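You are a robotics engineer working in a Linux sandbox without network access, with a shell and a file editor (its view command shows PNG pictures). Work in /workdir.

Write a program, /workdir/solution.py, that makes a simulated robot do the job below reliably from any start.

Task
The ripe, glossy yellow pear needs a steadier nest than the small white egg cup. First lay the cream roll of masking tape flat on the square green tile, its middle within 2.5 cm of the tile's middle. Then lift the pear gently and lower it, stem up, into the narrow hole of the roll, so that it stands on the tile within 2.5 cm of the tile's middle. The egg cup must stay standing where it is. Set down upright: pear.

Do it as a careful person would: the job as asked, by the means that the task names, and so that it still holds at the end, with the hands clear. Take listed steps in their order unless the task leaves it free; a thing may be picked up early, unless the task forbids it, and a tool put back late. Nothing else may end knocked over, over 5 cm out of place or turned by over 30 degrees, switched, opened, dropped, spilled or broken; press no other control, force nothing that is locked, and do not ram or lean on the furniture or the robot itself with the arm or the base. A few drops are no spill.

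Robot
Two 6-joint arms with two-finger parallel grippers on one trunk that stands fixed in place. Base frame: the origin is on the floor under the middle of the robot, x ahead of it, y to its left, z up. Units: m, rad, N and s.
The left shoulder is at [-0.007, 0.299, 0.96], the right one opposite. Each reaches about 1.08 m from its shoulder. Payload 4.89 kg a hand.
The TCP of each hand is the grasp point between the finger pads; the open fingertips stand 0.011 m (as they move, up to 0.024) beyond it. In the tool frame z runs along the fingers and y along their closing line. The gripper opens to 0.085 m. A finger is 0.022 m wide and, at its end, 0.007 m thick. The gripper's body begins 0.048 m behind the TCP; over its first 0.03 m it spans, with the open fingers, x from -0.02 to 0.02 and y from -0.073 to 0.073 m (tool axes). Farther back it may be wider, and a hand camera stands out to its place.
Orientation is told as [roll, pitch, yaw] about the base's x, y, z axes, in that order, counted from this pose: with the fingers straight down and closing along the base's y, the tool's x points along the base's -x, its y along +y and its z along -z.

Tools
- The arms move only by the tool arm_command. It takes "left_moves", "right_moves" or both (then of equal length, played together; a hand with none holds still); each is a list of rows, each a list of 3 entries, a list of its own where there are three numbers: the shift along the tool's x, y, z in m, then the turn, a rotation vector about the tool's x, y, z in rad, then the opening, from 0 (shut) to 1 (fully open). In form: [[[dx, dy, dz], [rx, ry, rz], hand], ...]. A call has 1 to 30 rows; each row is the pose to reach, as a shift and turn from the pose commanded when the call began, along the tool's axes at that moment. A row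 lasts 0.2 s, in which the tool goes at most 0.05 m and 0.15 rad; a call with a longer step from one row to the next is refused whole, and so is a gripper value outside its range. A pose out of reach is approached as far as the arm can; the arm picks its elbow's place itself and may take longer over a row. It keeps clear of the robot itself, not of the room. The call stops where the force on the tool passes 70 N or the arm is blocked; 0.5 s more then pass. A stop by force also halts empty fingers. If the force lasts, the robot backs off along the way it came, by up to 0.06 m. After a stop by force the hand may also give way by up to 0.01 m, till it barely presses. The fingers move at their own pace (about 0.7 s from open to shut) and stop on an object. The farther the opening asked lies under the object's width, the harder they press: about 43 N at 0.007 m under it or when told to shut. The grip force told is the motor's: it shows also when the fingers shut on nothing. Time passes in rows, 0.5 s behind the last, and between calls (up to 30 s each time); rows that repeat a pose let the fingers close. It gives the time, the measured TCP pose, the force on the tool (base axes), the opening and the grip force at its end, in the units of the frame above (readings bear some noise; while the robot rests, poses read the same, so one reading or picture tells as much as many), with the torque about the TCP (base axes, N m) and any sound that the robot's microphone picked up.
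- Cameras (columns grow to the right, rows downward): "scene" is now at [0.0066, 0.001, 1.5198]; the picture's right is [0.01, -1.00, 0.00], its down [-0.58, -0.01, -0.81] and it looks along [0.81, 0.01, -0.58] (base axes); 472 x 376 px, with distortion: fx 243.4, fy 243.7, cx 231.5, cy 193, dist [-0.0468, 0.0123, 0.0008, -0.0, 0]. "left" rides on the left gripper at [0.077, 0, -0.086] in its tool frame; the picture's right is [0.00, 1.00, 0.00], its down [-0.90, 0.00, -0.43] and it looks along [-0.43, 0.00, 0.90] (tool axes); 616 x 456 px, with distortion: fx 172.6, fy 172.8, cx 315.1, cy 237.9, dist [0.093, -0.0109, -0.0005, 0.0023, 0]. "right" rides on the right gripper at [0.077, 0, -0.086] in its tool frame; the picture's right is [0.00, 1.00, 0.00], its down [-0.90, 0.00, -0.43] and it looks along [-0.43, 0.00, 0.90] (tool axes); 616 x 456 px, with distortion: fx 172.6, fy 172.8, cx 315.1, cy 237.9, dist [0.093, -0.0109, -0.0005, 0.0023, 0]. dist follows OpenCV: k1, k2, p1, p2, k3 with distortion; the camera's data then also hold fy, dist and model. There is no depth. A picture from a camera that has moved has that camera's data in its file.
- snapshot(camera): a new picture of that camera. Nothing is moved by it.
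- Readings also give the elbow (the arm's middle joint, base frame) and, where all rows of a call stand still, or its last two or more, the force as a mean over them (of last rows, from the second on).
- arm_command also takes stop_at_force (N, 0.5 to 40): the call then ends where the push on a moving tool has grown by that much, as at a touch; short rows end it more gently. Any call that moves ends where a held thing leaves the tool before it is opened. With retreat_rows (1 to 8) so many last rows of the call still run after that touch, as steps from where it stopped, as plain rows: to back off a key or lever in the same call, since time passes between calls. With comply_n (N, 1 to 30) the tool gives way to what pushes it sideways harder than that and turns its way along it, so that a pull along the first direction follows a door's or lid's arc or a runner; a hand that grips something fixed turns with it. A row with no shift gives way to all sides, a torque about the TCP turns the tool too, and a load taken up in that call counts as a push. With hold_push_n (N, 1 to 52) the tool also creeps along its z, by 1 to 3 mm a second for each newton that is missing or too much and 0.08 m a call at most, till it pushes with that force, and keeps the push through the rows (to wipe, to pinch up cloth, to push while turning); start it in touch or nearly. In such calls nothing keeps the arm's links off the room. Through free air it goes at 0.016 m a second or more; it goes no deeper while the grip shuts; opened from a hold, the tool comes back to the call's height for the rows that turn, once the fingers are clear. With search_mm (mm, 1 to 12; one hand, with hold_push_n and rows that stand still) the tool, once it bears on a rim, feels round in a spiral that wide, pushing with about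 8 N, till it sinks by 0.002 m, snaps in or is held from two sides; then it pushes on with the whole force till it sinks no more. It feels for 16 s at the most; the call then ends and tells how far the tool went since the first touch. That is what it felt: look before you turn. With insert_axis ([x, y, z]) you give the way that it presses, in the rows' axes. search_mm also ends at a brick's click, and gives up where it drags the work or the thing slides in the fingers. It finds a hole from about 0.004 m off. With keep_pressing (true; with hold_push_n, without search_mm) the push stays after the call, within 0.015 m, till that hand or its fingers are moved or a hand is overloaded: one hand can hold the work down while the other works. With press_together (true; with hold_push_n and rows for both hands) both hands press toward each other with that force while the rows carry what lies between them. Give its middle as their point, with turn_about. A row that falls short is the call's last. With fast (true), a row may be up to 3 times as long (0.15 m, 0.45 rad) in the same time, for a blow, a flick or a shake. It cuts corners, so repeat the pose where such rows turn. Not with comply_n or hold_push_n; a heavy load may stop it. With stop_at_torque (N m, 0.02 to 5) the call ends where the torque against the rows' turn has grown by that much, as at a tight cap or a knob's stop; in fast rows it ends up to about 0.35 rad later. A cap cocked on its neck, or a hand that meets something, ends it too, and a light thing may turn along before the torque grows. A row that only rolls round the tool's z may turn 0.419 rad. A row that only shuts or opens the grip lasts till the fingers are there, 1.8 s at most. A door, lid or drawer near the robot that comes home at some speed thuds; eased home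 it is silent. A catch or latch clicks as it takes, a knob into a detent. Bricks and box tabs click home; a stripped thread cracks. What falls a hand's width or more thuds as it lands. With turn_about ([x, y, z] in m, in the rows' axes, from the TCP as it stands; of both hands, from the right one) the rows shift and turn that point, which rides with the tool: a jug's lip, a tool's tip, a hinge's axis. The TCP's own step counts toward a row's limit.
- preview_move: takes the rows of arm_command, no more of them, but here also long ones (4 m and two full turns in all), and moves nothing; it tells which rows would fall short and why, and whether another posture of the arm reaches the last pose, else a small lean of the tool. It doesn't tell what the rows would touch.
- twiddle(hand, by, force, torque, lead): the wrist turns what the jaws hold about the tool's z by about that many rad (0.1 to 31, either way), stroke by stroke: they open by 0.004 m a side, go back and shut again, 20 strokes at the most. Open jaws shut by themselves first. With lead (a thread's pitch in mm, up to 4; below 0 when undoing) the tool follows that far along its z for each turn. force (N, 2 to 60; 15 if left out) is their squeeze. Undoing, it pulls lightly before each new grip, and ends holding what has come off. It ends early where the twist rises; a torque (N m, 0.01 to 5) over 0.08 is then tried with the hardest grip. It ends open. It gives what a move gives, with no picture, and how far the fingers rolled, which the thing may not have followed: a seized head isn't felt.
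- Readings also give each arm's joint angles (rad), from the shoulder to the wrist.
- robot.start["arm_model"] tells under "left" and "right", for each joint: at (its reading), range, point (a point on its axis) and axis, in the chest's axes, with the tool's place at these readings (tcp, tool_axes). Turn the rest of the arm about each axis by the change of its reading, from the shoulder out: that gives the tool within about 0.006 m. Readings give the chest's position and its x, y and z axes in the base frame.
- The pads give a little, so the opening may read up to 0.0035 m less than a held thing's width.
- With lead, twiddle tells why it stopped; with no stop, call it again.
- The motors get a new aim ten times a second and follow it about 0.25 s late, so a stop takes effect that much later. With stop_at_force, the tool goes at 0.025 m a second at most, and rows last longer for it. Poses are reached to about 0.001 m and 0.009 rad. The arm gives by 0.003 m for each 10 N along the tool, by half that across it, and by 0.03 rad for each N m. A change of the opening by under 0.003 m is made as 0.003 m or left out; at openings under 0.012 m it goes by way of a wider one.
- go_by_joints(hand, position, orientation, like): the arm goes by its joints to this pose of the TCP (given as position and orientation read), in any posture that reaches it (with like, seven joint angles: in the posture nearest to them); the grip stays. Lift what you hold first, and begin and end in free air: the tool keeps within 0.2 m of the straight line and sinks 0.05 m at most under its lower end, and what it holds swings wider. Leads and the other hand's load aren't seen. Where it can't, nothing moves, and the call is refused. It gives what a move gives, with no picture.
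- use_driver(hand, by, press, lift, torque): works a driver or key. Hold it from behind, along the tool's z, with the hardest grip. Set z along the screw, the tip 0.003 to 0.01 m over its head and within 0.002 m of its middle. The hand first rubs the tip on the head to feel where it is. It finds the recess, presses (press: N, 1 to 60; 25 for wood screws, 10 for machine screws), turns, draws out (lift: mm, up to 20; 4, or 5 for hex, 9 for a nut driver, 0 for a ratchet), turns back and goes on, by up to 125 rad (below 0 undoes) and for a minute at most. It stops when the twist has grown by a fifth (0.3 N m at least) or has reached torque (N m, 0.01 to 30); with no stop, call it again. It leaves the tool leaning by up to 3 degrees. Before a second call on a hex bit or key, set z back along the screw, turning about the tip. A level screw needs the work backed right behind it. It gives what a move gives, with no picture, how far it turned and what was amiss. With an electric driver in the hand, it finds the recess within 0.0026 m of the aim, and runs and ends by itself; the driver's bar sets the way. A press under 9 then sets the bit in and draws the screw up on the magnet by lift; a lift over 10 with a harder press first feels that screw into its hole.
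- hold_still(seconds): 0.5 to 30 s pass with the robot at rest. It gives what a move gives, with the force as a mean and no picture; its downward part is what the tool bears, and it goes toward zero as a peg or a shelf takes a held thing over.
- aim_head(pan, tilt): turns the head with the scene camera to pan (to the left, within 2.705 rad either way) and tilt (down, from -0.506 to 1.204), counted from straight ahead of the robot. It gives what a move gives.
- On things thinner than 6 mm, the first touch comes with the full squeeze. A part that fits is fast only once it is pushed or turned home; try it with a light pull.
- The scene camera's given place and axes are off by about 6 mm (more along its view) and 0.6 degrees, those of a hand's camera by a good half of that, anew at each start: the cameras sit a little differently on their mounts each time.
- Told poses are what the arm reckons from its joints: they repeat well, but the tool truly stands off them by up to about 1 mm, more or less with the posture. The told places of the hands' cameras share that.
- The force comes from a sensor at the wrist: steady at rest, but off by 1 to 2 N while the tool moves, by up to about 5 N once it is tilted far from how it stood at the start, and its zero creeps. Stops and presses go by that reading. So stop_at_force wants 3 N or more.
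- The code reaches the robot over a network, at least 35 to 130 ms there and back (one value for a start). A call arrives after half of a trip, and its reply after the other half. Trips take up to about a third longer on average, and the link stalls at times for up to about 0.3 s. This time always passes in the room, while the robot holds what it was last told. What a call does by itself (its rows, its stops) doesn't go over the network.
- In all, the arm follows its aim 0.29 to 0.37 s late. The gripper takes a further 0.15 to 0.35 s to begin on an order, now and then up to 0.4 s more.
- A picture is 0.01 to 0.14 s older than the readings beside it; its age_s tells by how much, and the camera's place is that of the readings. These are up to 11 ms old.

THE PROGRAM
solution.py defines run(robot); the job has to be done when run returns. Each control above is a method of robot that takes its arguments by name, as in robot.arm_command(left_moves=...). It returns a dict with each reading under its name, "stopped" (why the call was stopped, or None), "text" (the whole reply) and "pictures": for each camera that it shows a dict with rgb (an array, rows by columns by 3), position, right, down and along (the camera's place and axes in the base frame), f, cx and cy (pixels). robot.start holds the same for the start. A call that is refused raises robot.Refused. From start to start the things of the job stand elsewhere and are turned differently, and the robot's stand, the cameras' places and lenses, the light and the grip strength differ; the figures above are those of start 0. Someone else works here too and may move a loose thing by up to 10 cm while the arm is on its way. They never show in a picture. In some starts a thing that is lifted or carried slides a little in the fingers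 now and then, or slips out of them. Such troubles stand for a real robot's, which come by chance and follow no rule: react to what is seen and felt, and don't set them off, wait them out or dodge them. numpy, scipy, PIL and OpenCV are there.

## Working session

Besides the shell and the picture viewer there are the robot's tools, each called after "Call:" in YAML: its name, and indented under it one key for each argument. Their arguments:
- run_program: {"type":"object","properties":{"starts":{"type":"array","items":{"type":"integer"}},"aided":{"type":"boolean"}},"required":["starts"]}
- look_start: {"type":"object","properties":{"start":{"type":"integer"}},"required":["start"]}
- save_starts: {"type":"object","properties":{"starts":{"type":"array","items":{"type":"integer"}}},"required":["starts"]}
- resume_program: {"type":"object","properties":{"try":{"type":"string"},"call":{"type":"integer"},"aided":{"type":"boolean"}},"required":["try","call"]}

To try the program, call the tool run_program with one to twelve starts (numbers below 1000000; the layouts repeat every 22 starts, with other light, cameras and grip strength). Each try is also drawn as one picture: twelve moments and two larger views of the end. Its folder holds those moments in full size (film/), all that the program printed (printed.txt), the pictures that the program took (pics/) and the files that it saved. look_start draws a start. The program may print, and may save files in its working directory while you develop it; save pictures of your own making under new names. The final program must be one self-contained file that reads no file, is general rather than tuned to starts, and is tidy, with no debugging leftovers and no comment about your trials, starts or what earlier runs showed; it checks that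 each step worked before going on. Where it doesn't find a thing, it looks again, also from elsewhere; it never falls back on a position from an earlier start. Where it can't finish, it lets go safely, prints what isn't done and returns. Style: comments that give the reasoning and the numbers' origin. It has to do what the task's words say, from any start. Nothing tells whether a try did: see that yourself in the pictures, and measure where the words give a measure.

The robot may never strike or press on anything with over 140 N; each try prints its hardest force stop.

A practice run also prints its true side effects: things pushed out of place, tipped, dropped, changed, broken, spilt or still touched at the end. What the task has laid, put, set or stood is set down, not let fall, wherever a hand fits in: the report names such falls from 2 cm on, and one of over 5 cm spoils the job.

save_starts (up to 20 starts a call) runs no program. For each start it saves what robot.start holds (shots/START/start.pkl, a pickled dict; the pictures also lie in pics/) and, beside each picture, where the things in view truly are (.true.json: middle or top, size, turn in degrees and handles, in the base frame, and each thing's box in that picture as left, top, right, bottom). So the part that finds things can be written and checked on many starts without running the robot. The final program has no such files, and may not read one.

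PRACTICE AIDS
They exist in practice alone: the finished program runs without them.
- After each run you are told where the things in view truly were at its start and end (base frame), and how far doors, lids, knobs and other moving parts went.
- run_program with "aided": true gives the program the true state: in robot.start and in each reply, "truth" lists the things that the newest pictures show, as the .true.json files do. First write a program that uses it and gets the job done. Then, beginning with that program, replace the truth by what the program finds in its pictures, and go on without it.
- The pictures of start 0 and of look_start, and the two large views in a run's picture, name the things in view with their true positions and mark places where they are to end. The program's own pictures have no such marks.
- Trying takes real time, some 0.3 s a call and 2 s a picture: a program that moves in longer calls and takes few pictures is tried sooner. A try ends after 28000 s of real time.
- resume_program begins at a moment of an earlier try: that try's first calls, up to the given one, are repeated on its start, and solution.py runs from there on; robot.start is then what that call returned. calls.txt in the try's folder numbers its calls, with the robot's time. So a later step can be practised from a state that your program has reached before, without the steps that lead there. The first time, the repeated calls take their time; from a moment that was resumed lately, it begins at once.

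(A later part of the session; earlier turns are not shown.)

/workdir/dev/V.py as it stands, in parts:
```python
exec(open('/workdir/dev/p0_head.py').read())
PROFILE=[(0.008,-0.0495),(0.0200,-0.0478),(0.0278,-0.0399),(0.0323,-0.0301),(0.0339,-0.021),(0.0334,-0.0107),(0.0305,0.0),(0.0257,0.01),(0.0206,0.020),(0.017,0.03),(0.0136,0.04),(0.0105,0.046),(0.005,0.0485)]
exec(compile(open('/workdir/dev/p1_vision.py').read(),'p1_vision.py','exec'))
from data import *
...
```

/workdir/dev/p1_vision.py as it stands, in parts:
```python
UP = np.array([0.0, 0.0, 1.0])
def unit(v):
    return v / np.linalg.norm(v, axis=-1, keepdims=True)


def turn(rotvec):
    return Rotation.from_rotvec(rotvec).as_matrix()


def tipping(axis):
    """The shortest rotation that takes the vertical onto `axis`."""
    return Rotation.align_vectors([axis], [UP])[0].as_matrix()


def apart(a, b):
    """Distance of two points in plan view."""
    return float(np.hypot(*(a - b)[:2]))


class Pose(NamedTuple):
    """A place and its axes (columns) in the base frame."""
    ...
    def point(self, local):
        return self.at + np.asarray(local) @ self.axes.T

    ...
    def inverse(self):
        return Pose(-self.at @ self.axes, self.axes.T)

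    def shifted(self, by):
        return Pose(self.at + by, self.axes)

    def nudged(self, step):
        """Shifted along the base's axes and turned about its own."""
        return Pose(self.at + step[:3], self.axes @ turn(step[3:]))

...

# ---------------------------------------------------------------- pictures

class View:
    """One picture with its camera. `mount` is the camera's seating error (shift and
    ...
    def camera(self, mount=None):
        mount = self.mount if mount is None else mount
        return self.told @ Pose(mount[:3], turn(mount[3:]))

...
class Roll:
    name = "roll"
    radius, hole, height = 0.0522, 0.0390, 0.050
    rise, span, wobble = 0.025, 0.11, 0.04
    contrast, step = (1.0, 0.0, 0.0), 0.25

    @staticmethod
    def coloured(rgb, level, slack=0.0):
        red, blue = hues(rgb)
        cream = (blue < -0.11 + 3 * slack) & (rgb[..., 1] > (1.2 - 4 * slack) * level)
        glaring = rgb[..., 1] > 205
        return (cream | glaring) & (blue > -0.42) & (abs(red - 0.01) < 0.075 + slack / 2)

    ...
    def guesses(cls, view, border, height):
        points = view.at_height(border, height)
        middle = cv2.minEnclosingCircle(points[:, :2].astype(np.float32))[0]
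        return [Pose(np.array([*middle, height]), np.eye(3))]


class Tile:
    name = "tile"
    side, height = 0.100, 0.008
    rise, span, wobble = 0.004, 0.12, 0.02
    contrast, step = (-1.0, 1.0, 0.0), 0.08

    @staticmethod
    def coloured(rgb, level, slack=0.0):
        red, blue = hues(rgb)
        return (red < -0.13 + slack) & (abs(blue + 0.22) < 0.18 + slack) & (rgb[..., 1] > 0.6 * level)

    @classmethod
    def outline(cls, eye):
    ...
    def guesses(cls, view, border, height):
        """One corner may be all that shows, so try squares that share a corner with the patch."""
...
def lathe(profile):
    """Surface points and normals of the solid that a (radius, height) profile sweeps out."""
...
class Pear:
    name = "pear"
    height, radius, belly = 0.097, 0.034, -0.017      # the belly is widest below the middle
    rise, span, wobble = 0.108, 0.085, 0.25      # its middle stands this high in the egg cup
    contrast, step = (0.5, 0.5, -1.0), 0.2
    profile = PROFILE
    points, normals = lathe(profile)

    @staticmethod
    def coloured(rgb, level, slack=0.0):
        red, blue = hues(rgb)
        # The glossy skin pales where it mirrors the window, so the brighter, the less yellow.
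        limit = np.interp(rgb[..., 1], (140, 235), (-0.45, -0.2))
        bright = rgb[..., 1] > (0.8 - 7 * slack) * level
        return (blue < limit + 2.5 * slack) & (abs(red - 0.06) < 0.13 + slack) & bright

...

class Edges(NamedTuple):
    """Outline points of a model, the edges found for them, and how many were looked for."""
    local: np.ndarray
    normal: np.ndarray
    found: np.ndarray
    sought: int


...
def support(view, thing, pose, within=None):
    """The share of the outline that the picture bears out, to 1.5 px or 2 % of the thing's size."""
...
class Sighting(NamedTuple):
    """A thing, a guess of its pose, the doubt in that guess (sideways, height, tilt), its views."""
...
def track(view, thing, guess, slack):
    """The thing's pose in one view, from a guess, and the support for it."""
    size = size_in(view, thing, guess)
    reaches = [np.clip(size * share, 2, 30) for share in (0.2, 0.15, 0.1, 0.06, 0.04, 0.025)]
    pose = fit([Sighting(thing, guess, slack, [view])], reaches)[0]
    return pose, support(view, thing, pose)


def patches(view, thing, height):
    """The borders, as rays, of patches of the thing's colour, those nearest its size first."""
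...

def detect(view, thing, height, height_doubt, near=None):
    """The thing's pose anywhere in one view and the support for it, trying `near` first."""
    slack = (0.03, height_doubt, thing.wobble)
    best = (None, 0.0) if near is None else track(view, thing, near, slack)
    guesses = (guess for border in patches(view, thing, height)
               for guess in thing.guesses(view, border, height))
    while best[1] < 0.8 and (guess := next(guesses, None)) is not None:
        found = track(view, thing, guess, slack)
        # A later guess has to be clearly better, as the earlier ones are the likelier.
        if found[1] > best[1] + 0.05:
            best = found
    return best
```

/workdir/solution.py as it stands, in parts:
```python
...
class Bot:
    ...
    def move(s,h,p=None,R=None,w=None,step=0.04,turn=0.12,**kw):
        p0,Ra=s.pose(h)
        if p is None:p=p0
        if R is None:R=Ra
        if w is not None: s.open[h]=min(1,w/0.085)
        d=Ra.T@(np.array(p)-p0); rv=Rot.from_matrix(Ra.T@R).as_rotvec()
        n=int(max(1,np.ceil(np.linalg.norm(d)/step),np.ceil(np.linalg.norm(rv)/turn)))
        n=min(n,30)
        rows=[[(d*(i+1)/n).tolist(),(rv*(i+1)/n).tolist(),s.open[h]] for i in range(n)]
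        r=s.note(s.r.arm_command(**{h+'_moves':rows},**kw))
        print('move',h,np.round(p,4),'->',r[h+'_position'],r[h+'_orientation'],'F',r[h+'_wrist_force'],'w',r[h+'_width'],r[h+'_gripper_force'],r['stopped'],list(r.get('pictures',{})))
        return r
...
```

```bash
cd /workdir/dev; python3 - <<'E'
s=open('p1_vision.py').read()
s=s.replace('''    profile = PROFILE
    points, normals = lathe(profile)
''','''    points, normals = lathe([
        (0.0080, -0.0495), (0.0200, -0.0478), (0.0278, -0.0399), (0.0323, -0.0301),
        (0.0339, -0.0210), (0.0334, -0.0107), (0.0305, 0.0), (0.0257, 0.0100), (0.0206, 0.0200),
        (0.0170, 0.0300), (0.0136, 0.0400), (0.0105, 0.0460), (0.0050, 0.0485)])
''')
s=s.replace('''class Edges(NamedTuple):''','''class Neck(Pear):
    """What shows of the pear once it stands in the roll."""
    points, normals = (part[Pear.points[:, 2] > 0.008] for part in (Pear.points, Pear.normals))


class Edges(NamedTuple):''')
a=s.index('def detect(')
s=s[:a]+'''def detect(view, thing, height, height_doubt, near=None):
    """The thing's pose anywhere in one view, trying `near` first; None if it doesn't show."""
    first = [] if near is None else [near]
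    others = (guess for border in patches(view, thing, height)
              for guess in thing.guesses(view, border, height))
    best, needed = None, thing.least_support
    for guess in chain(first, others):
        if abs(guess.at[2] - height) > 3 * height_doubt + 0.04:
            continue
        pose, share = track(view, thing, guess, (0.03, height_doubt, thing.wobble))
        if share >= needed and abs(pose.at[2] - height) < 2 * height_doubt + 0.015:
            # A later guess has to be clearly better, as the earlier ones are the likelier.
            best, needed = pose, share + 0.05
            if share > 0.8:
                break
    return best
'''
s=s.replace("    rise, span, wobble = 0.025, 0.11, 0.04\n","    rise, span, wobble, least_support = 0.025, 0.11, 0.04, 0.55\n")
s=s.replace("    rise, span, wobble = 0.004, 0.12, 0.02\n","    rise, span, wobble, least_support = 0.004, 0.12, 0.02, 0.17\n")
s=s.replace("    rise, span, wobble = 0.108, 0.085, 0.25      # its middle stands this high in the egg cup\n","    rise, span, wobble, least_support = 0.108, 0.085, 0.25, 0.6      # it rises so in the egg cup\n")
open('p1_vision.py','w').write(s)
open('p0_head.py','w').write('''from itertools import chain, product
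from typing import NamedTuple

import cv2
import numpy as np
from scipy.interpolate import CubicSpline
from scipy.spatial.transform import Rotation
''')
E
cat > p2_arm.py <<'E'


# ---------------------------------------------------------------- arms

FULL_OPENING = 0.085
# Link lengths of the robot's arm model. The arm is used up to 9 mm short of straight.
UPPER_ARM, FOREARM, STRETCH = 0.425, 0.392, 0.808
WRIST_OFFSET, WRIST_LINK, WRIST_TO_TCP = 0.134, 0.100, 0.242
# Spheres (x, y, z, radius; tool axes) that cover the gripper's body, its camera and the wrist.
HAND = np.array([(0, -0.05, -0.065, 0.025), (0, 0.05, -0.065, 0.025), (0, 0, -0.08, 0.032),
                 (0, 0, -0.12, 0.045), (0, 0, -0.18, 0.045), (0, 0, -WRIST_TO_TCP, 0.06),
                 (0.078, -0.015, -0.10, 0.028), (0.078, 0.015, -0.10, 0.028)])


class Setback(Exception):
    """A step didn't work out, but the job can be taken up again after a fresh look."""


class Post(NamedTuple):
    """Something that stands on the worktop, as an upright cylinder."""
    top: np.ndarray
    radius: float


def attitude(yaw, lean):
    """Tool axes: fingers down, then swung forward by `lean`, then turned left by `yaw`."""
    return turn(UP * yaw) @ turn([0, -lean, 0]) @ np.diag([-1.0, 1.0, -1.0])


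def rotvec(axes):
    return Rotation.from_matrix(axes).as_rotvec()


def between(start, end, pace, eased=True):
    """Poses along the straight way, at most `pace` metres and 0.11 rad apart."""
    shift, swing = end.at - start.at, rotvec(start.axes.T @ end.axes)
    steps = max(np.linalg.norm(shift) / pace, np.linalg.norm(swing) / 0.11, 0.5)
    shares = np.linspace(0, 1, int(np.ceil(steps * (1.5 if eased else 1))) + 1)[1:]
    if eased:
        shares = shares ** 2 * (3 - 2 * shares)
    return [start.nudged(share * np.r_[shift, swing]) for share in shares]


def clearance(spheres, posts, floor):
    """The least gap between these spheres and the posts or a level floor."""
    centres, radii = spheres[:, :3], spheres[:, 3]
    gaps = [centres[:, 2] - floor]
    for top, radius in posts:
        beside = np.hypot(*(centres - top)[:, :2].T) - radius
        above = centres[:, 2] - top[2]
        gaps.append(np.hypot(np.maximum(beside, 0), np.maximum(above, 0)))
    return float((np.min(gaps, axis=0) - radii).min())


class Arm:
    """One arm with its gripper and camera."""

    def __init__(self, robot, side):
        self.robot, self.side, self.reading = robot, side, robot.start
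        self.sign = 1 if side == "left" else -1
        self.shoulder = np.add(robot.start["chest position"], robot.start["arm_model"][side]["point"][0])
        # Rows count from the commanded pose, which the readings only scatter around.
        self.aim, self.opening = self.pose, min(self.read("width"), FULL_OPENING)
        self.mount, self.calibrated = np.zeros(6), False

    def read(self, name):
        return self.reading[f"{self.side}_{name}"]

    @property
    def pose(self):
        axes = Rotation.from_euler("xyz", self.read("orientation")).as_matrix() @ attitude(0, 0)
        return Pose(np.array(self.read("position"), float), axes)

    def look(self):
        return View(self.robot.snapshot(camera=self.side)["pictures"][self.side], self.mount)

    def bearing(self, point):
        """The shoulder's pan that brings the wrist over a point; the wrist sits on the inner side."""
        out = point - self.shoulder
        aside = np.arcsin(min(WRIST_OFFSET / np.hypot(*out[:2]), 1))
        return np.arctan2(out[1], out[0]) + self.sign * aside

    def limbs(self, pose, opening):
        """Spheres that cover the arm from the forearm on, and how much reach it has to spare."""
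        wrist = pose.point((0, 0, -WRIST_TO_TCP))
        pan = self.bearing(wrist)
        across = np.array([-np.sin(pan), np.cos(pan), 0])
        link = wrist + WRIST_LINK * unit(np.cross(across, pose.axes[:, 2]))
        end = link + self.sign * WRIST_OFFSET * across
        length, ahead = np.linalg.norm(end - self.shoulder), unit(end - self.shoulder)
        along = (UPPER_ARM ** 2 - FOREARM ** 2 + length ** 2) / (2 * length)
        rise = np.sqrt(max(UPPER_ARM ** 2 - along ** 2, 0))
        elbow = self.shoulder + along * ahead + rise * np.cross(ahead, across)
        arm = [link, (link + end) / 2] + [end + share * (elbow - end) for share in (0, 0.2, 0.4, 0.6)]
        fingers = [(0, side * (opening / 2 + out), z, radius) for side in (-1, 1)
                   for out, z, radius in ((0.003, 0.008, 0.012), (0.012, -0.025, 0.018))]
        hand = np.vstack([fingers, HAND])
        spheres = np.vstack([np.c_[pose.point(hand[:, :3]), hand[:, 3]], np.c_[arm, np.full(6, 0.06)]])
        return spheres, STRETCH - length

    def play(self, path, **options):
        """Go through these poses, one a row. Tells whether the arm came to the end of them."""
        for first in range(0, len(path), 30):
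            poses = path[first:first + 30]
            steps = [self.aim.inverse() @ pose for pose in poses]
            rows = [[step.at.tolist(), rotvec(step.axes).tolist(), self.opening / FULL_OPENING]
                    for step in steps]
            self.reading = self.robot.arm_command(**{f"{self.side}_moves": rows}, **options)
            off = self.pose.inverse() @ poses[-1]
            miss = max(np.linalg.norm(off.at), 0.1 * np.linalg.norm(rotvec(off.axes)))
            self.aim = self.pose if self.reading["stopped"] or miss > 0.003 else poses[-1]
            if self.reading["stopped"] or miss > 0.012:
                return False
        return True

    def move(self, *poses, pace=0.045):
        legs = zip((self.aim,) + poses, poses)
        if not self.play([pose for start, end in legs for pose in between(start, end, pace)]):
            raise Setback(f"the {self.side} arm fell short ({self.reading['stopped'] or 'no reach'})")

    def feel(self, pose, force, pace):
        """Move towards a pose until something pushes back. Tells whether something did.
        A stop comes 0.25 s late and the arm gives 0.3 mm a newton, so each millimetre of
        `pace` adds some 4 N."""
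        return not self.play(between(self.aim, pose, pace, eased=False), stop_at_force=force)

    def grip(self, opening):
        self.opening = float(np.clip(opening, 0, FULL_OPENING))
        self.play([self.aim])
E
cat > p3_job.py <<'E'


# ---------------------------------------------------------------- the job

class RollHold:
    """The roll is wider than the jaws open, so it is pinched by its wall from above."""
    thing, target = Roll, Tile
    seat = (Tile.height + Roll.height) / 2            # its middle above the target's, once down
    opening, release, widths = 0.045, 0.040, (0.008, 0.026)
    lift, press = 0.065, 6.0                          # the lift clears low things by the sink
    body = np.array([(0.03 * np.cos(a), 0.03 * np.sin(a), 0, 0.025) for a in np.arange(8) * np.pi / 4])

    @staticmethod
    def grips():
        """(cost, tool in the thing's frame). Leaning adds reach, but lets the roll swing."""
        wall = (Roll.radius + Roll.hole) / 2 - 0.001
        return [(3 * lean, Pose(np.array([0, side * wall, 0.013]), attitude(0, lean)))
                for lean in (0, 0.1, 0.2, 0.3, 0.45, 0.6) for side in (-1, 1)]

    @staticmethod
    def backed_off(tool):
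        return tool.shifted(UP * 0.065)

    @staticmethod
    def squeeze(arm):
        arm.grip(0)


class PearHold:
    """The pear is taken from the side, as the palm has no room for its neck. Its smooth, tapering
    neck gives no hold, so the pads' lowest corners go just down to the widest part of the belly.
    Any lower, and the roll's rim would stop the fingers with the pear over 2 cm above the tile."""
    thing, target = Pear, Roll
    seat = (Pear.height - Roll.height) / 2
    opening, release, widths = FULL_OPENING, 0.078, (0.052, 0.072)
    lift, press = 0.025, 3.5
    body = np.array([(0, 0, Pear.belly, Pear.radius), (0, 0, 0.035, 0.018)])
    corner = np.array([0.011, 0, 0.018])              # a pad's lowest corner at this width (tool axes)

    @classmethod
    def grips(cls):
        return [(2 * abs(lean - 0.7), Pose(UP * -0.016 - attitude(0, lean) @ cls.corner, attitude(0, lean)))
                for lean in (0.6, 0.7, 0.8, 0.9, 1.0)]

    @staticmethod
    def backed_off(tool):
        return tool.shifted(-0.075 * tool.axes[:, 2])

    @staticmethod
    def squeeze(arm):
        """Close in the smallest steps the jaws make (3 mm, some 9 N) and stop at a light hold."""
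        for opening in (0.074, *np.arange(0.0672, 0.045, -0.0032)):
            arm.grip(opening)
            if arm.read("gripper_force") > 13:
                break


class Job:
    def __init__(self, robot):
        self.robot = robot
        self.arms = [Arm(robot, "left"), Arm(robot, "right")]
        self.poses = {}                               # each thing's pose as last seen
        self.worktop, self.worktop_doubt = 0.9, 0.04  # a usual worktop, until it is measured
        self.cup = None
        self.holding = None                           # (arm, hold, thing in the tool's frame, its origin)

    # -- planning

    def posts(self, *ignored):
        posts = [] if self.cup is None else [Post(self.cup, 0.027)]
        if Roll in self.poses and Roll not in ignored:
            posts.append(Post(self.poses[Roll].at + UP * Roll.height / 2, Roll.radius))
        if Pear in self.poses and Pear not in ignored:
            posts.append(Post(self.poses[Pear].at + UP * 0.065, Pear.radius + 0.005))    # with its stem
        return posts

    def room(self, arm, tool, opening, ignored=(), floor=0.0):
        """The gap that the arm and its load would keep from everything; -1 if out of reach."""
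        spheres, spare = arm.limbs(tool, opening)
        if self.holding and self.holding[0] is arm:
            _, hold, held, _ = self.holding
            spheres = np.vstack([spheres, np.c_[(tool @ held).point(hold.body[:, :3]), hold.body[:, 3]]])
        return clearance(spheres, self.posts(*ignored), self.worktop + floor) if spare > 0 else -1.0

    def easiest(self, arm, hold, pose, grip):
        """A round thing can be held from any side. Gives the cost and the tool pose of the best."""
        best = (np.inf, None)
        facing = np.arctan2(pose.axes[1, 0], pose.axes[0, 0])
        for yaw in np.linspace(-1.5, 1.5, 31):
            tool = pose @ Pose(np.zeros(3), turn(UP * (yaw - facing))) @ grip
            spheres, spare = arm.limbs(tool, hold.opening)
            # The fingers are meant to come close to the thing, its target and the worktop.
            gap = min(clearance(spheres[:4], self.posts(hold.thing, hold.target), self.worktop - 0.02),
                      clearance(spheres[4:], self.posts(hold.thing), self.worktop))
            spare = min(spare, arm.limbs(tool.shifted(UP * hold.lift), hold.opening)[1])
            if spare > 0 and gap > 0.004:
                cost = 0.1 * (yaw - arm.bearing(pose.at)) ** 2 + 40 * max(0.025 - gap, 0) + 10 * max(0.02 - spare, 0)
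                best = min(best, (cost, tool), key=lambda option: option[0])
        return best

    def goal(self, hold):
        return Pose(self.poses[hold.target].at + UP * hold.seat, np.eye(3))

    def plan(self, hold, arms):
        """The arm and the grip that suit both the thing and its goal, and where to take it."""
        options = []
        for arm, (cost, grip) in product(arms, hold.grips()):
            if cost < min((option[0] for option in options), default=np.inf):
                taking, tool = self.easiest(arm, hold, self.poses[hold.thing], grip)
                if tool is not None:
                    options.append((cost + taking + self.easiest(arm, hold, self.goal(hold), grip)[0], arm, tool))
        cost, arm, tool = min(options, key=lambda option: option[0], default=(np.inf, None, None))
        if not np.isfinite(cost):
            raise Setback(f"no hand can bring the {hold.thing.name} to the {hold.target.name}")
        return arm, tool

    def route(self, arm, end):
        """Waypoints to `end`: straight if that is clear, else over the top. Unknown low things
        are passed with 6 cm between them and the worktop, or as much as the two ends keep."""
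        start = arm.aim
        needed = min(0.012, *(self.room(arm, pose, arm.opening, floor=0.048) for pose in (start, end))) - 0.003
        lowest = min(start.at[2], end.at[2])
        for height in (None, *(lowest + np.arange(0.02, 0.3, 0.03))):
            via = [] if height is None else [pose.shifted(UP * (height - pose.at[2]))
                                             for pose in (start, end) if pose.at[2] < height]
            if len(via) == 1 and abs(start.at[2] - end.at[2]) < 1e-9:
                continue
            stops = [start, *via, end]
            path = [pose for a, b in zip(stops, stops[1:]) for pose in between(a, b, 0.02, eased=False)]
            if all(self.room(arm, pose, arm.opening, floor=0.048) >= needed for pose in path):
                return stops[1:]
        raise Setback(f"the {arm.side} arm has no clear way")

    def go(self, arm, end):
        for other in self.arms:
            if other is not arm:
                self.park(other)
        arm.move(*self.route(arm, end), pace=0.03 if self.holding else 0.045)

    def park(self, arm):
        """High up and well to the side, out of the head's view of the worktop."""
        rest = Pose(arm.shoulder + (0.34, 0.06 * arm.sign, 0.26), attitude(0, 0))
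        if np.linalg.norm(arm.aim.at - rest.at) > 0.02:
            arm.move(*self.route(arm, rest))

    # -- looking

    def look_at(self, arm, point, swing=0.0, lean=0.0, distance=0.17):
        """A hand's picture of a point, from as near the asked viewpoint as is free; None if none is."""
        for more, back in sorted(product((0, 0.2, 0.4, 0.6, 0.8), (0, 0.03, 0.06, 0.1)),
                                 key=lambda change: change[0] + 5 * change[1]):
            axes = attitude(np.clip(arm.bearing(point) + swing, -1.5, 1.5), min(lean + more, 1.0))
            # 4.5 cm to the camera's side of the fingers, the point shows in the picture's middle.
            tool = Pose(point - axes @ (0.045, 0, distance + back), axes)
            if self.room(arm, tool, FULL_OPENING, floor=0.04) > 0.025:
                self.go(arm, tool)
                return arm.look()
        return None

    def see(self, view, thing):
        """Find a thing in a view and note its pose. Tells whether it showed."""
        pose = view and detect(view, thing, self.worktop + thing.rise, max(self.worktop_doubt, 0.008),
                               self.poses.get(thing))
        if pose is not None:
            self.note(thing, pose)
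        return pose is not None

    def note(self, thing, pose):
        self.poses[thing] = pose
        if thing is Pear:
            # The egg cup is 0.062 m high, and the pear's round base sits in its mouth.
            self.cup = np.array([*pose.point(UP * Pear.belly)[:2], self.worktop + 0.062])

    def wide_views(self):
        """Ever more pictures of the worktop: by the head, then by each hand from above."""
        for arm in self.arms:
            self.park(arm)
        for pan, tilt in ((0, 0.62), (-0.5, 0.62), (0.5, 0.62)):
            self.robot.aim_head(pan=pan, tilt=tilt)
            yield View(self.robot.snapshot(camera="scene")["pictures"]["scene"], np.zeros(6))
        for arm, (x, y) in product(self.arms, ((0.6, 0.05), (0.6, 0.4), (0.75, 0.2))):
            self.go(arm, Pose(np.array([x, y * arm.sign, self.worktop + 0.34]), attitude(0, 0.5)))
            yield arm.look()

    def survey(self, things):
        missing = list(things)
        for view in self.wide_views():
            missing = [thing for thing in missing if not self.see(view, thing)]
            if not missing:
                return
        raise Setback("the " + " and the ".join(thing.name for thing in missing) + " can't be found")

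    def nearest_arm(self, thing):
        return min(self.arms, key=lambda arm: apart(arm.shoulder, self.poses[thing].at))

    def find(self, arm, thing):
        """See a thing from close by, where it was last, or else wherever it shows from afar."""
        def confirmed():
            view = self.look_at(arm, self.poses[thing].at, lean=0.8 if thing is Pear else 0.0)
            return view if self.see(view, thing) else None

        if thing in self.poses and (view := confirmed()):
            return view
        for wide in self.wide_views():
            if self.see(wide, thing) and (view := confirmed()):
                return view
        raise Setback(f"the {thing.name} can't be found")

    def calibrate(self, arm):
        """The pear leaves the open jaws 8 mm a side and must be gripped to 2 mm in height, which
        is finer than the camera's seating. Views of the laid roll from all round reveal that."""
        centre = self.poses[Roll].at
        views = [self.look_at(arm, centre, *viewpoint) for viewpoint in (
            (0, 0, 0.24), (-1.2, 0, 0.13), (-0.7, 0.8, 0.14), (0.7, 0.8, 0.14), (1.2, 0, 0.13))]
        views = [view for view in views if view]
        mount = arm.mount.copy()
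        roll, tile = fit([Sighting(thing, self.poses[thing], (0.02, 0.02, 0.02), views)
                          for thing in (Roll, Tile)], (20, 12, 8, 5, 3, 2), arm.mount)
        if len(views) < 3 or min(support(view, Roll, roll) for view in views) < 0.6:
            arm.mount[:] = mount
            raise Setback("the views of the roll don't agree")
        self.poses.update({Roll: roll, Tile: tile})
        self.worktop, self.worktop_doubt = roll.at[2] - Roll.rise - Tile.height, 0.002
        arm.calibrated = True

    # -- handling

    def take(self, hold, arm, views=()):
        """Come to the thing, look once more, grip it and lift it."""
        thing, views = hold.thing, list(views)
        arm.grip(hold.opening)
        for _ in range(4):
            before = self.poses[thing]
            self.go(arm, hold.backed_off(self.plan(hold, [arm])[1]))
            view = arm.look()
            if not self.see(view, thing):
                raise Setback(f"the {thing.name} is no longer where it was")
            moved = np.linalg.norm(self.poses[thing].at - before.at) > 0.015
            if moved and views:
                raise Setback(f"the {thing.name} has moved")
            if not moved:
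                break
        else:
            raise Setback(f"the {thing.name} keeps moving")
        if views:
            self.note(thing, fit([Sighting(thing, before, (0.01, 0.003, 0.2), views + [view])], (6, 4, 3))[0])
        # The same grip as was planned, moved along with the last estimate.
        grip = before.inverse() @ arm.aim.shifted(arm.aim.at - hold.backed_off(arm.aim).at)
        tool = self.poses[thing] @ turned_like(before, self.poses[thing]) @ grip
        arm.move(hold.backed_off(tool))
        if arm.feel(tool, 5.0, 0.004):
            arm.move(hold.backed_off(arm.aim), pace=0.015)
            raise Setback(f"the hand met something on its way to the {thing.name}")
        hold.squeeze(arm)
        origin = self.poses.pop(thing)
        self.holding = (arm, hold, arm.aim.inverse() @ origin, origin)
        self.check_grip()
        arm.move(arm.aim.shifted(UP * 0.005), pace=0.002)
        self.check_grip()
        arm.move(arm.aim.shifted(UP * (hold.lift - 0.005)), pace=0.01)
        self.check_grip()

    def check_grip(self):
        arm, hold, _, _ = self.holding
        if not (hold.widths[0] < arm.read("width") < hold.widths[1] and arm.read("gripper_force") > 5):
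            raise Setback(f"the {hold.thing.name} isn't firmly in the hand")

    def see_load(self, view):
        """Update how the thing sits in the fingers; it may have swung or slid."""
        arm, hold, held, origin = self.holding
        pose, share = track(view, hold.thing, arm.pose @ held, (0.005, 0.005, 0.15))
        if share > 0.35:
            self.holding = (arm, hold, arm.pose.inverse() @ pose, origin)

    def placing(self, goal):
        """The tool pose that stands the load at `goal`, as upright as the arm can make it."""
        arm, hold, held, _ = self.holding
        for share in (1, 0.6, 0.3, 0):
            slant = turn((1 - share) * rotvec(tipping(arm.aim.axes @ held.axes[:, 2])))
            load = arm.aim @ held
            heading = np.arctan2(-arm.aim.axes[0, 1], arm.aim.axes[1, 1])
            upright = Pose(load.at, tipping(load.axes[:, 2]) @ slant.T @ turn(UP * heading))
            tool = self.easiest(arm, hold, goal, upright.inverse() @ arm.aim)[1]
            if tool is not None:
                return tool
        raise Setback(f"the {arm.side} hand can't reach the place for the {hold.thing.name}")

    def deliver(self):
        """Carry the load over its target, look again there, and set it down."""
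        arm, hold, _, _ = self.holding
        hover = UP * (self.worktop + 0.066 + hold.thing.height / 2 - self.goal(hold).at[2])
        self.see_load(arm.look())
        for _ in range(5):
            above = self.placing(self.goal(hold)).shifted(hover)
            self.go(arm, above)
            self.check_grip()
            view = arm.look()
            self.see_load(view)
            if not self.see(view, hold.target):
                raise Setback(f"the {hold.target.name} is no longer where it was")
            load = arm.aim @ self.holding[2]
            if apart(load.at, self.goal(hold).at) < 0.01:
                return self.set_down(self.goal(hold))
        raise Setback(f"the {hold.thing.name} can't be brought over the {hold.target.name}")

    def set_down(self, goal):
        """Lower the load until it, or a fingertip, touches; then open and draw back."""
        arm, hold, held, _ = self.holding
        tool = arm.aim.shifted(goal.at - (arm.aim @ held).at)
        arm.move(Pose(np.array([*tool.at[:2], arm.aim.at[2]]), tool.axes), pace=0.01)
        if not (arm.feel(tool.shifted(UP * 0.022), hold.press, 0.004)
                or arm.feel(tool.shifted(UP * -0.015), hold.press, 0.0013)):
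            raise Setback(f"the {hold.thing.name} found nothing to stand on")
        self.poses[hold.thing] = goal
        self.holding = None
        arm.grip(hold.release)
        arm.move(hold.backed_off(arm.aim), pace=0.015)

    # -- steps

    def roll_is_laid(self, arm):
        view = self.find(arm, Roll)
        if apart(self.poses[Roll].at, self.poses[Tile].at) > 0.12:
            return False
        if not self.see(view, Tile):
            self.find(arm, Tile)
        return apart(self.poses[Roll].at, self.poses[Tile].at) < 0.014 and self.poses[Roll].tilt < 0.08

    def lay_roll(self):
        arm = self.plan(RollHold, self.arms)[0]
        view = self.find(arm, Tile)
        self.worktop, self.worktop_doubt = self.poses[Tile].at[2] - Tile.rise, 0.006
        if apart(self.poses[Pear].at, self.poses[Tile].at) < 0.25:
            self.see(view, Pear)
        self.find(arm, Roll)
        self.take(RollHold, arm)
        self.deliver()

    def nest_pear(self, arm):
        if not arm.calibrated:
            self.calibrate(arm)
        arm.grip(FULL_OPENING)
        views = [self.find(arm, Pear)]
        rough = self.poses[Pear]
        views += [self.look_at(arm, rough.at, swing, 0.9, 0.12) for swing in (-0.6, 0.6)]
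        views = [view for view in views if view]
        level = rough.shifted(UP * (self.worktop + Pear.rise - rough.at[2]))
        pear = fit([Sighting(Pear, level, (0.02, 0.003, 0.2), views)], (14, 10, 6, 4, 3))[0]
        if min(support(view, Pear, pear) for view in views) < 0.5:
            raise Setback("the views of the pear don't agree")
        self.note(Pear, pear)
        self.take(PearHold, arm, views)
        self.deliver()

    def pear_is_nested(self, arm):
        centre = self.poses[Roll].at
        views = [view for swing in (-0.5, 0.5) if (view := self.look_at(arm, centre, swing, 0.7, 0.17))]
        if not (views and self.see(views[-1], Roll)):
            return False
        neck = fit([Sighting(Neck, self.goal(PearHold), (0.004, 0.002, 0.2), views)], (12, 8, 5, 3))[0]
        return min(support(view, Neck, neck) for view in views) > 0.5 and neck.tilt < 0.3

    def recover(self):
        """After a setback: put back what is still held, or forget where a lost thing was."""
        if self.holding:
            arm, hold, held, origin = self.holding
            if hold.widths[0] < arm.read("width"):
                self.go(arm, self.placing(origin).shifted(UP * hold.lift))
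                self.set_down(origin)
            else:
                self.holding = None
                arm.grip(hold.opening)
                arm.move(hold.backed_off(arm.aim), pace=0.015)

    def do(self):
        for _ in range(6):
            try:
                missing = [thing for thing in (Roll, Tile, Pear) if thing not in self.poses]
                if missing:
                    self.survey(missing)
                if apart(self.poses[Roll].at, self.poses[Tile].at) > 0.05 or not self.roll_is_laid(self.nearest_arm(Roll)):
                    self.lay_roll()
                    continue
                arm = self.plan(PearHold, self.arms)[0]
                self.nest_pear(arm)
                if self.pear_is_nested(arm):
                    print("Done")
                    break
                print("not nested")
                break
            except Setback as setback:
                print(f"Setback: {setback}.")
                self.recover()
        for arm in self.arms:
            self.park(arm)


def turned_like(old, new):
    """The spin about its own axis that makes a round thing's new pose face as its old one did."""
    relative = new.axes.T @ old.axes
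    return Pose(np.zeros(3), turn(UP * np.arctan2(relative[1, 0] - relative[0, 1], relative[0, 0] + relative[1, 1])))


def run(robot):
    Job(robot).do()
E
cat > p9_dev.py <<'E'


# ======================= development wrapper (not part of the final program)
import pickle as _pk, traceback as _tb, builtins as _bi, sys as _sys, time as _time
_T = {}
def _log(*a):
    with open('log.txt', 'a') as f: _bi.print(*a, file=f)
def print(*a):
    _log('PRINT', *a); _bi.print(*a)
def _r(x, n=3): return np.round(np.array(x, float), n).tolist()
_NM = {'roll': 'masking tape roll', 'tile': 'wall tile', 'pear': 'pear', 'cup': 'egg cup'}
class _Proxy:
    def __init__(s, robot):
        s.r = robot; s.start = robot.start; s.Refused = robot.Refused; s.n = 0; s.k = 0; s.note(robot.start)
    def note(s, r):
        t = r.get('truth')
        if t:
            for x in (t.get('things', []) if isinstance(t, dict) else t):
                o = _T.get(x['name'])
                if x['name'] in _NM.values() and (o is None or np.linalg.norm(np.subtract(o['centre'], x['centre'])) > 0.0015 or abs(o.get('tilt', 0) - x.get('tilt', 0)) > 1):
                    _log('      truth', x['name'], x['centre'], x.get('tilt'))
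                    _T[x['name']] = x
                elif x['name'] in _NM.values(): _T[x['name']] = x
    def __getattr__(s, name):
        def call(**kw):
            f = _sys._getframe(1); st = []
            while f and len(st) < 6:
                if f.f_code.co_name not in ('play', '<listcomp>', 'run', '_run', 'do', '<module>', '<genexpr>'): st.append(f.f_code.co_name)
                if f.f_code.co_name == 'do': break
                f = f.f_back
            r = getattr(s.r, name)(**kw); s.k += 1; w = '<'.join(st[:4])
            if name == 'snapshot':
                s.n += 1; c = kw['camera']; _log(f'{s.k} snap{s.n:02d}', c, w); s.note(r)
                _pk.dump(dict(pic=r['pictures'][c], T=dict(_T), mount={a.side: a.mount.copy() for a in _JOB[0].arms}.get(c)), open(f'snap{s.n:02d}_{c}_{[x for x in st if x not in ("look","look_at","confirmed")][0]}.pkl', 'wb'))
            elif name == 'arm_command':
                h = 'left' if 'left_moves' in kw else 'right'
                _log(f"{s.k} t{r['t']:.0f} {h[0].upper()} {w} n{len(kw[h+'_moves'])}", _r(r[h+'_position']), _r(r[h+'_orientation'], 2), 'F', _r(r[h+'_wrist_force'], 1), 'w', r[h+'_width'], r[h+'_gripper_force'], (r['stopped'] or '')[:90], *[l for l in r['text'].split('\n') if 'sound' in l.lower() or 'heard' in l.lower()])
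            else: _log(s.k, name, kw)
            return r
        return call
_JOB = []
def _err(thing, pose):
    t = _T.get(_NM.get(thing.name))
    return '' if t is None or pose is None else 'err %s tilt %.0f:%s' % (_r((pose.at - t['centre']) * 1000, 1), np.degrees(pose.tilt), t.get('tilt'))
_detect, _fit, _track = detect, fit, track
_depth = [0]
def detect(view, thing, *a, **k):
    _depth[0] += 1; p = _detect(view, thing, *a, **k); _depth[0] -= 1
    _log('      detect', thing.__name__, None if p is None else (_r(p.at), round(float(support(view, thing, p)), 2)), _err(thing, p)); return p
def fit(sightings, *a, **k):
    ps = _fit(sightings, *a, **k)
    if not _depth[0]:
        for s, p in zip(sightings, ps): _log('      fit', s.thing.__name__, _r(p.at), _r([support(v, s.thing, p) for v in s.views], 2), _err(s.thing, p))
    return ps
def run(robot):
    t0 = _time.process_time()
    job = Job(_Proxy(robot)); _JOB[:] = [job]
    try: job.do()
    except Exception: _log(_tb.format_exc()); _bi.print(_tb.format_exc()[-600:])
    _log('cpu', round(_time.process_time() - t0, 1), 'mounts', [_r(a.mount * 1000, 1) for a in job.arms])
E
cat > build.sh <<'E'
#!/bin/bash
cd /workdir/dev
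if [ "$1" = final ]; then cat p0_head.py p1_vision.py p2_arm.py p3_job.py > ../solution.py
else cat p0_head.py p1_vision.py p2_arm.py p3_job.py p9_dev.py > ../solution.py; fi
python3 -m py_compile ../solution.py && wc -l ../solution.py
E
chmod +x build.sh; head -3 p1_vision.py; ./build.sh
```

```text
UP = np.array([0.0, 0.0, 1.0])


997 ../solution.py
```

Call:
run_program:
  starts: [0,3]
  aided: true

```text
start 0: the program ran to its end; ended at 436 s after 241 calls; force stops 0; side effects: none; picture: runs/010_start0/film.png
truly, at the start (base frame, m): masking tape roll middle [0.696, 0.225, 0.947], turned 0.0 degrees; wall tile middle [0.698, -0.194, 0.924], turned 167.0 degrees; pear middle [0.816, -0.199, 1.028], turned -46.0 degrees; egg cup middle [0.82, -0.203, 0.951], turned -47.0 degrees
truly, at the end (base frame, m): masking tape roll middle [0.697, -0.197, 0.953], turned 40.0 degrees; wall tile middle [0.698, -0.194, 0.924], turned 167.0 degrees; pear middle [0.816, -0.199, 1.028], turned -46.0 degrees; egg cup middle [0.82, -0.203, 0.951], turned -47.0 degrees
truly, parts that move: tap spout turns from -45 (shut) to 50 (open) degrees: 0 at the start, 0 to 0 on the way, 0 at the end; tap lever turns from 0 (shut) to 28 (open) degrees: -0 at the start, -0 to -0 on the way, -0 at the end; upper sink drawer slides from 0 (shut) to 380 (open) mm: 0 at the start, 0 to 0 on the way, 0 at the end
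Setback: the tile can't be found.
Setback: the tile can't be found.
Setback: the tile can't be found.
Setback: the tile can't be found.
Setback: the tile can't be found.

start 3: the program ran to its end; ended at 500 s after 251 calls; force stops 0; side effects: none; picture: runs/010_start3/film.png
truly, at the start (base frame, m): masking tape roll middle [0.646, 0.325, 0.947], turned 0.0 degrees; wall tile middle [0.673, -0.03, 0.924], turned 54.0 degrees; pear middle [0.945, -0.27, 1.028], turned 58.0 degrees; egg cup middle [0.948, -0.266, 0.951], turned 57.0 degrees; steel scourer middle [0.734, 0.22, 0.942]
truly, at the end (base frame, m): masking tape roll middle [0.671, -0.029, 0.953], turned -35.0 degrees; wall tile middle [0.673, -0.03, 0.924], turned 54.0 degrees; pear middle [0.945, -0.27, 1.028], turned 58.0 degrees; egg cup middle [0.948, -0.266, 0.951], turned 57.0 degrees
truly, parts that move: tap spout turns from -45 (shut) to 50 (open) degrees: 0 at the start, 0 to 0 on the way, 0 at the end; tap lever turns from 0 (shut) to 28 (open) degrees: -0 at the start, -0 to -0 on the way, -0 at the end; upper sink drawer slides from 0 (shut) to 380 (open) mm: 0 at the start, 0 to 0 on the way, 0 at the end
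Setback: the tile can't be found.
Setback: the tile can't be found.
Setback: the tile can't be found.
Setback: the tile can't be found.
Setback: the tile can't be found.
```

```bash
cd /workdir; wc -l dev/p?_*.py; head -75 runs/010_start0/log.txt | cut -c1-190
```

```text
    7 dev/p0_head.py
  396 dev/p1_vision.py
  129 dev/p2_arm.py
  405 dev/p3_job.py
   60 dev/p9_dev.py
  997 total
      truth masking tape roll [0.696, 0.225, 0.947] 2
      truth wall tile [0.698, -0.194, 0.924] 0
      truth pear [0.816, -0.199, 1.028] 7
      truth egg cup [0.82, -0.203, 0.951] 0
1 t4 L move<park<wide_views<survey n14 [0.4, 0.48, 1.22] [-0.0, 0.0, 0.0] F [-0.4, -0.1, -0.7] w 0.0852 0.0 
2 t6 R move<park<wide_views<survey n8 [0.4, -0.48, 1.22] [0.0, -0.0, 0.0] F [0.4, 0.9, 0.2] w 0.0852 0.1 
3 aim_head {'pan': 0, 'tilt': 0.62}
4 snap01 scene wide_views<survey
      detect Roll ([0.696, 0.22, 0.95], 1.0) err [-0.2, -4.5, 2.9] tilt 1:2
      detect Tile ([0.692, -0.197, 0.935], 1.0) err [-5.8, -2.9, 11.5] tilt 0:0
      detect Pear ([0.838, -0.209, 1.023], 1.0) err [22.5, -9.7, -4.8] tilt 9:7
5 t13 L move<go<look_at<confirmed n25 [0.672, -0.183, 1.11] [-0.0, -0.4, -0.62] F [-1.0, -0.8, -0.7] w 0.0852 0.1 
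6 snap02 left look<look_at<confirmed<find
      detect Tile ([0.697, -0.192, 0.926], 0.97) err [-1.3, 1.8, 2.4] tilt 1:0
      detect Pear ([0.829, -0.204, 1.021], 0.85) err [13.2, -5.1, -6.9] tilt 4:7
7 t17 L move<go<look_at<confirmed n14 [0.741, 0.216, 1.12] [-0.0, 0.0, -0.11] F [-0.7, -0.1, -0.8] w 0.0852 0.0 
8 snap03 left look<look_at<confirmed<find
      detect Roll ([0.695, 0.226, 0.948], 1.0) err [-0.5, 0.6, 1.0] tilt 0:2
9 t18 L grip<take<lay_roll n1 [0.741, 0.216, 1.12] [-0.0, 0.0, -0.1] F [-0.6, -0.1, -0.6] w 0.0452 0.1 
10 t20 L move<go<take<lay_roll n4 [0.7, 0.27, 1.026] [-0.0, 0.0, -0.1] F [-0.8, -0.1, -0.5] w 0.0452 0.0 
11 snap04 left look<take<lay_roll
      detect Roll ([0.697, 0.226, 0.948], 0.92) err [0.8, 1.5, 1.3] tilt 1:2
12 t21 L move<take<lay_roll n1 [0.701, 0.271, 1.027] [0.01, -0.02, -0.1] F [-0.9, 0.0, 0.3] w 0.0452 0.1 
13 t25 L feel<take<lay_roll n17 [0.701, 0.27, 0.962] [0.01, -0.02, -0.1] F [-0.3, 0.4, 0.1] w 0.0452 0.0 
14 t27 L grip<squeeze<take<lay_roll n1 [0.701, 0.27, 0.962] [0.01, -0.02, -0.1] F [-0.5, 0.5, -0.2] w 0.0148 42.5 
15 t29 L move<take<lay_roll n4 [0.701, 0.27, 0.966] [0.01, -0.02, -0.1] F [-0.9, 0.5, -2.6] w 0.0148 42.7 
16 t31 L move<take<lay_roll n10 [0.701, 0.27, 1.027] [0.01, -0.02, -0.1] F [-0.7, -0.1, -2.6] w 0.0144 43.2 
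17 snap05 left look<deliver<lay_roll
      truth masking tape roll [0.696, 0.228, 1.011] 2
      fit Roll [0.7, 0.231, 1.009] [0.62] err [3.9, 3.0, -2.2] tilt 3:2
18 t37 L move<go<deliver<lay_roll n22 [0.672, -0.161, 1.032] [0.02, 0.03, 0.6] F [-0.4, 0.5, -2.0] w 0.0144 43.1 
19 snap06 left look<deliver<lay_roll
      truth masking tape roll [0.696, -0.197, 1.016] 1
      fit Roll [0.697, -0.192, 1.013] [0.64] err [0.8, 5.0, -3.0] tilt 0:1
      detect Tile ([0.698, -0.192, 0.926], 0.3) err [-0.4, 1.8, 1.6] tilt 1:0
20 t38 L move<set_down<deliver<lay_roll n1 [0.673, -0.162, 1.032] [0.02, 0.03, 0.6] F [-0.2, 0.7, -2.5] w 0.0144 42.4 
21 t41 L feel<set_down<deliver<lay_roll n10 [0.673, -0.162, 0.996] [0.02, 0.03, 0.6] F [-0.2, 0.1, -1.9] w 0.0144 42.7 
22 t46 L feel<set_down<deliver<lay_roll n29 [0.674, -0.162, 0.969] [0.01, 0.03, 0.6] F [-0.4, 0.4, -0.7] w 0.0144 42.8 stopped in row 26 (left hand): the force on the tool changed by as much
23 t48 L grip<set_down<deliver<lay_roll n1 [0.674, -0.161, 0.969] [0.01, 0.03, 0.6] F [-0.2, -0.4, -0.6] w 0.04 0.1 
24 t50 L move<set_down<deliver<lay_roll n7 [0.674, -0.161, 1.033] [0.01, 0.03, 0.6] F [-0.7, 0.4, -1.0] w 0.04 0.0 
25 t56 L move<park<go<look_at n25 [0.404, 0.481, 1.223] [0.0, 0.0, -0.0] F [0.1, -0.2, -0.9] w 0.04 0.1 
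26 t60 R move<go<look_at<confirmed n16 [0.742, -0.185, 1.125] [-0.0, 0.0, 0.14] F [0.5, 0.2, -0.6] w 0.0852 0.0 
27 snap07 right look<look_at<confirmed<find
      truth masking tape roll [0.697, -0.197, 0.953] 0
      detect Roll ([0.696, -0.197, 0.953], 1.0) err [-1.4, -0.4, -0.5] tilt 1:0
      detect Tile None 
28 t61 R move<go<look_at<confirmed n1 [0.742, -0.185, 1.097] [-0.0, 0.0, 0.14] F [0.3, -0.2, 1.1] w 0.0852 0.0 
29 snap08 right look<look_at<confirmed<find
      detect Tile None 
30 t65 R move<park<wide_views<find n16 [0.4, -0.48, 1.221] [-0.0, 0.0, 0.0] F [0.2, 0.3, -0.3] w 0.0852 0.2 
31 aim_head {'pan': 0, 'tilt': 0.62}
32 snap09 scene wide_views<find<roll_is_laid
      detect Tile ([0.699, -0.2, 0.926], 0.17) err [1.3, -5.7, 2.3] tilt 1:0
33 t70 R move<go<look_at<confirmed n16 [0.744, -0.192, 1.097] [-0.0, 0.0, 0.14] F [0.1, -1.1, 0.1] w 0.0852 0.0 
34 snap10 right look<look_at<confirmed<find
      detect Tile None 
35 aim_head {'pan': -0.5, 'tilt': 0.62}
36 snap11 scene wide_views<find<roll_is_laid
      detect Tile ([0.692, -0.198, 0.927], 0.2) err [-5.9, -3.8, 3.1] tilt 1:0
37 t72 R move<go<look_at<confirmed n1 [0.736, -0.191, 1.098] [-0.0, 0.0, 0.14] F [0.6, 0.1, -0.6] w 0.0852 0.0 
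38 snap12 right look<look_at<confirmed<find
      detect Tile None 
39 aim_head {'pan': 0.5, 'tilt': 0.62}
40 snap13 scene wide_views<find<roll_is_laid
      detect Tile ([0.7, -0.198, 0.929], 0.28) err [1.9, -4.4, 5.4] tilt 1:0
41 t75 R move<go<look_at<confirmed n1 [0.744, -0.192, 1.1] [-0.0, 0.0, 0.14] F [-0.3, -0.3, -0.6] w 0.0852 0.0 
42 snap14 right look<look_at<confirmed<find
      detect Tile None 
43 t79 R move<park<go<wide_views n16 [0.4, -0.48, 1.22] [0.0, -0.0, 0.0] F [0.2, 0.6, -0.2] w 0.0852 0.1 
44 t83 L move<go<wide_views<find n16 [0.6, 0.05, 1.262] [0.0, -0.49, 0.0] F [-1.8, -1.7, -0.4] w 0.04 0.1 
45 snap15 left look<wide_views<find<roll_is_laid
      detect Tile ([0.694, -0.191, 0.931], 0.42) err [-3.8, 2.8, 6.5] tilt 1:0
46 t88 L move<park<go<look_at n16 [0.4, 0.48, 1.221] [0.0, 0.0, -0.0] F [-0.1, -0.5, -0.3] w 0.04 0.1 
47 t92 R move<go<look_at<confirmed n16 [0.739, -0.184, 1.101] [0.0, -0.0, 0.15] F [0.5, -0.4, -0.1] w 0.0852 0.1 
48 snap16 right look<look_at<confirmed<find
```

```bash
cd /workdir/dev; python3 - <<'E'
s=open('p3_job.py').read()
a=s.index('    def find(self, arm, thing):'); b=s.index('    # -- handling')
s=s[:a]+'''    def find(self, arm, thing):
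        """See a thing from close by, where it was last, or else wherever it shows from afar."""
        def confirmed():
            for swing in (0, -0.8, 0.8):
                view = self.look_at(arm, self.poses[thing].at, swing, {Roll: 0, Tile: 0.6, Pear: 0.8}[thing])
                if self.see(view, thing):
                    return view
            del self.poses[thing]
            return None

        if thing in self.poses and (view := confirmed()):
            return view
        for wide in self.wide_views():
            if self.see(wide, thing) and (view := confirmed()):
                return view
        raise Setback(f"the {thing.name} can't be found")

    def measure_nest(self, arm):
        """Measure roll and tile from all round, as the roll hides most of the tile from any one side.
        The first time, this also reveals the camera's seating error. That matters for the pear: it
        leaves the open jaws 8 mm a side and has to be gripped to 2 mm in height."""
        viewpoints = [(-0.7, 0.8, 0.14), (0, 0.8, 0.17), (0.7, 0.8, 0.14)]
        if not arm.calibrated:
            viewpoints = [(-1.2, 0, 0.13), *viewpoints, (1.2, 0, 0.13)]
        views = [self.find(arm, Roll)]
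        views += [view for spot in viewpoints if (view := self.look_at(arm, self.poses[Roll].at, *spot))]
        if not any(self.see(view, Tile) for view in views[::-1]):
            del self.poses[Tile]
            raise Setback("the tile doesn't show by the roll")
        mount = arm.mount.copy()
        roll, tile = fit([Sighting(thing, self.poses[thing], (0.02, 0.02, thing.wobble), views)
                          for thing in (Roll, Tile)], (20, 12, 8, 5, 3, 2), None if arm.calibrated else arm.mount)
        if len(views) < 3 or min(support(view, Roll, roll) for view in views) < 0.5:
            arm.mount[:] = mount
            raise Setback("the views of the roll don't agree")
        self.poses.update({Roll: roll, Tile: tile})
        arm.calibrated = True
        return views

'''+s[b:]
a=s.index('    def roll_is_laid('); b=s.index('    def lay_roll(')
s=s[:a]+'''    def check(self):
        """Whether the roll is laid and whether the pear stands in it, by fresh pictures.
        The pear has 4 mm of play in the hole, so the roll is held to 15 of the 25 mm allowed."""
        if apart(self.poses[Roll].at, self.poses[Tile].at) > 0.05:
            return False, False
        views = self.measure_nest(self.nearest_arm(Pear))
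        roll = self.poses[Roll]
        if apart(roll.at, self.poses[Tile].at) > 0.015 or roll.tilt > 0.08:
            return False, False
        self.worktop, self.worktop_doubt = roll.at[2] - Roll.rise - Tile.height, 0.002
        if apart(self.poses[Pear].at, roll.at) > 0.05:
            return True, False
        neck = fit([Sighting(Neck, self.goal(PearHold), (0.004, 0.002, 0.2), views[1:])], (12, 8, 5, 3))[0]
        return True, min(support(view, Neck, neck) for view in views[1:]) > 0.5 and neck.tilt < 0.3

'''+s[b:]
s=s.replace('''    def nest_pear(self, arm):
        if not arm.calibrated:
            self.calibrate(arm)
''','''    def nest_pear(self):
        arm = self.nearest_arm(Pear)
''')
a=s.index('    def pear_is_nested('); b=s.index('    def recover(')
s=s[:a]+s[b:]
a=s.index('                if apart(self.poses[Roll].at, self.poses[Tile].at) > 0.05 or'); b=s.index('            except Setback as setback')
s=s[:a]+'''                laid, nested = self.check()
                if nested:
                    print("Done")
                    break
                if laid:
                    self.nest_pear()
                else:
                    self.lay_roll()
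'''+s[b:]
s=s.replace("for _ in range(6):\n            try:","for _ in range(5):\n            try:")
open('p3_job.py','w').write(s)
E
./build.sh
```

```text
1002 ../solution.py
```

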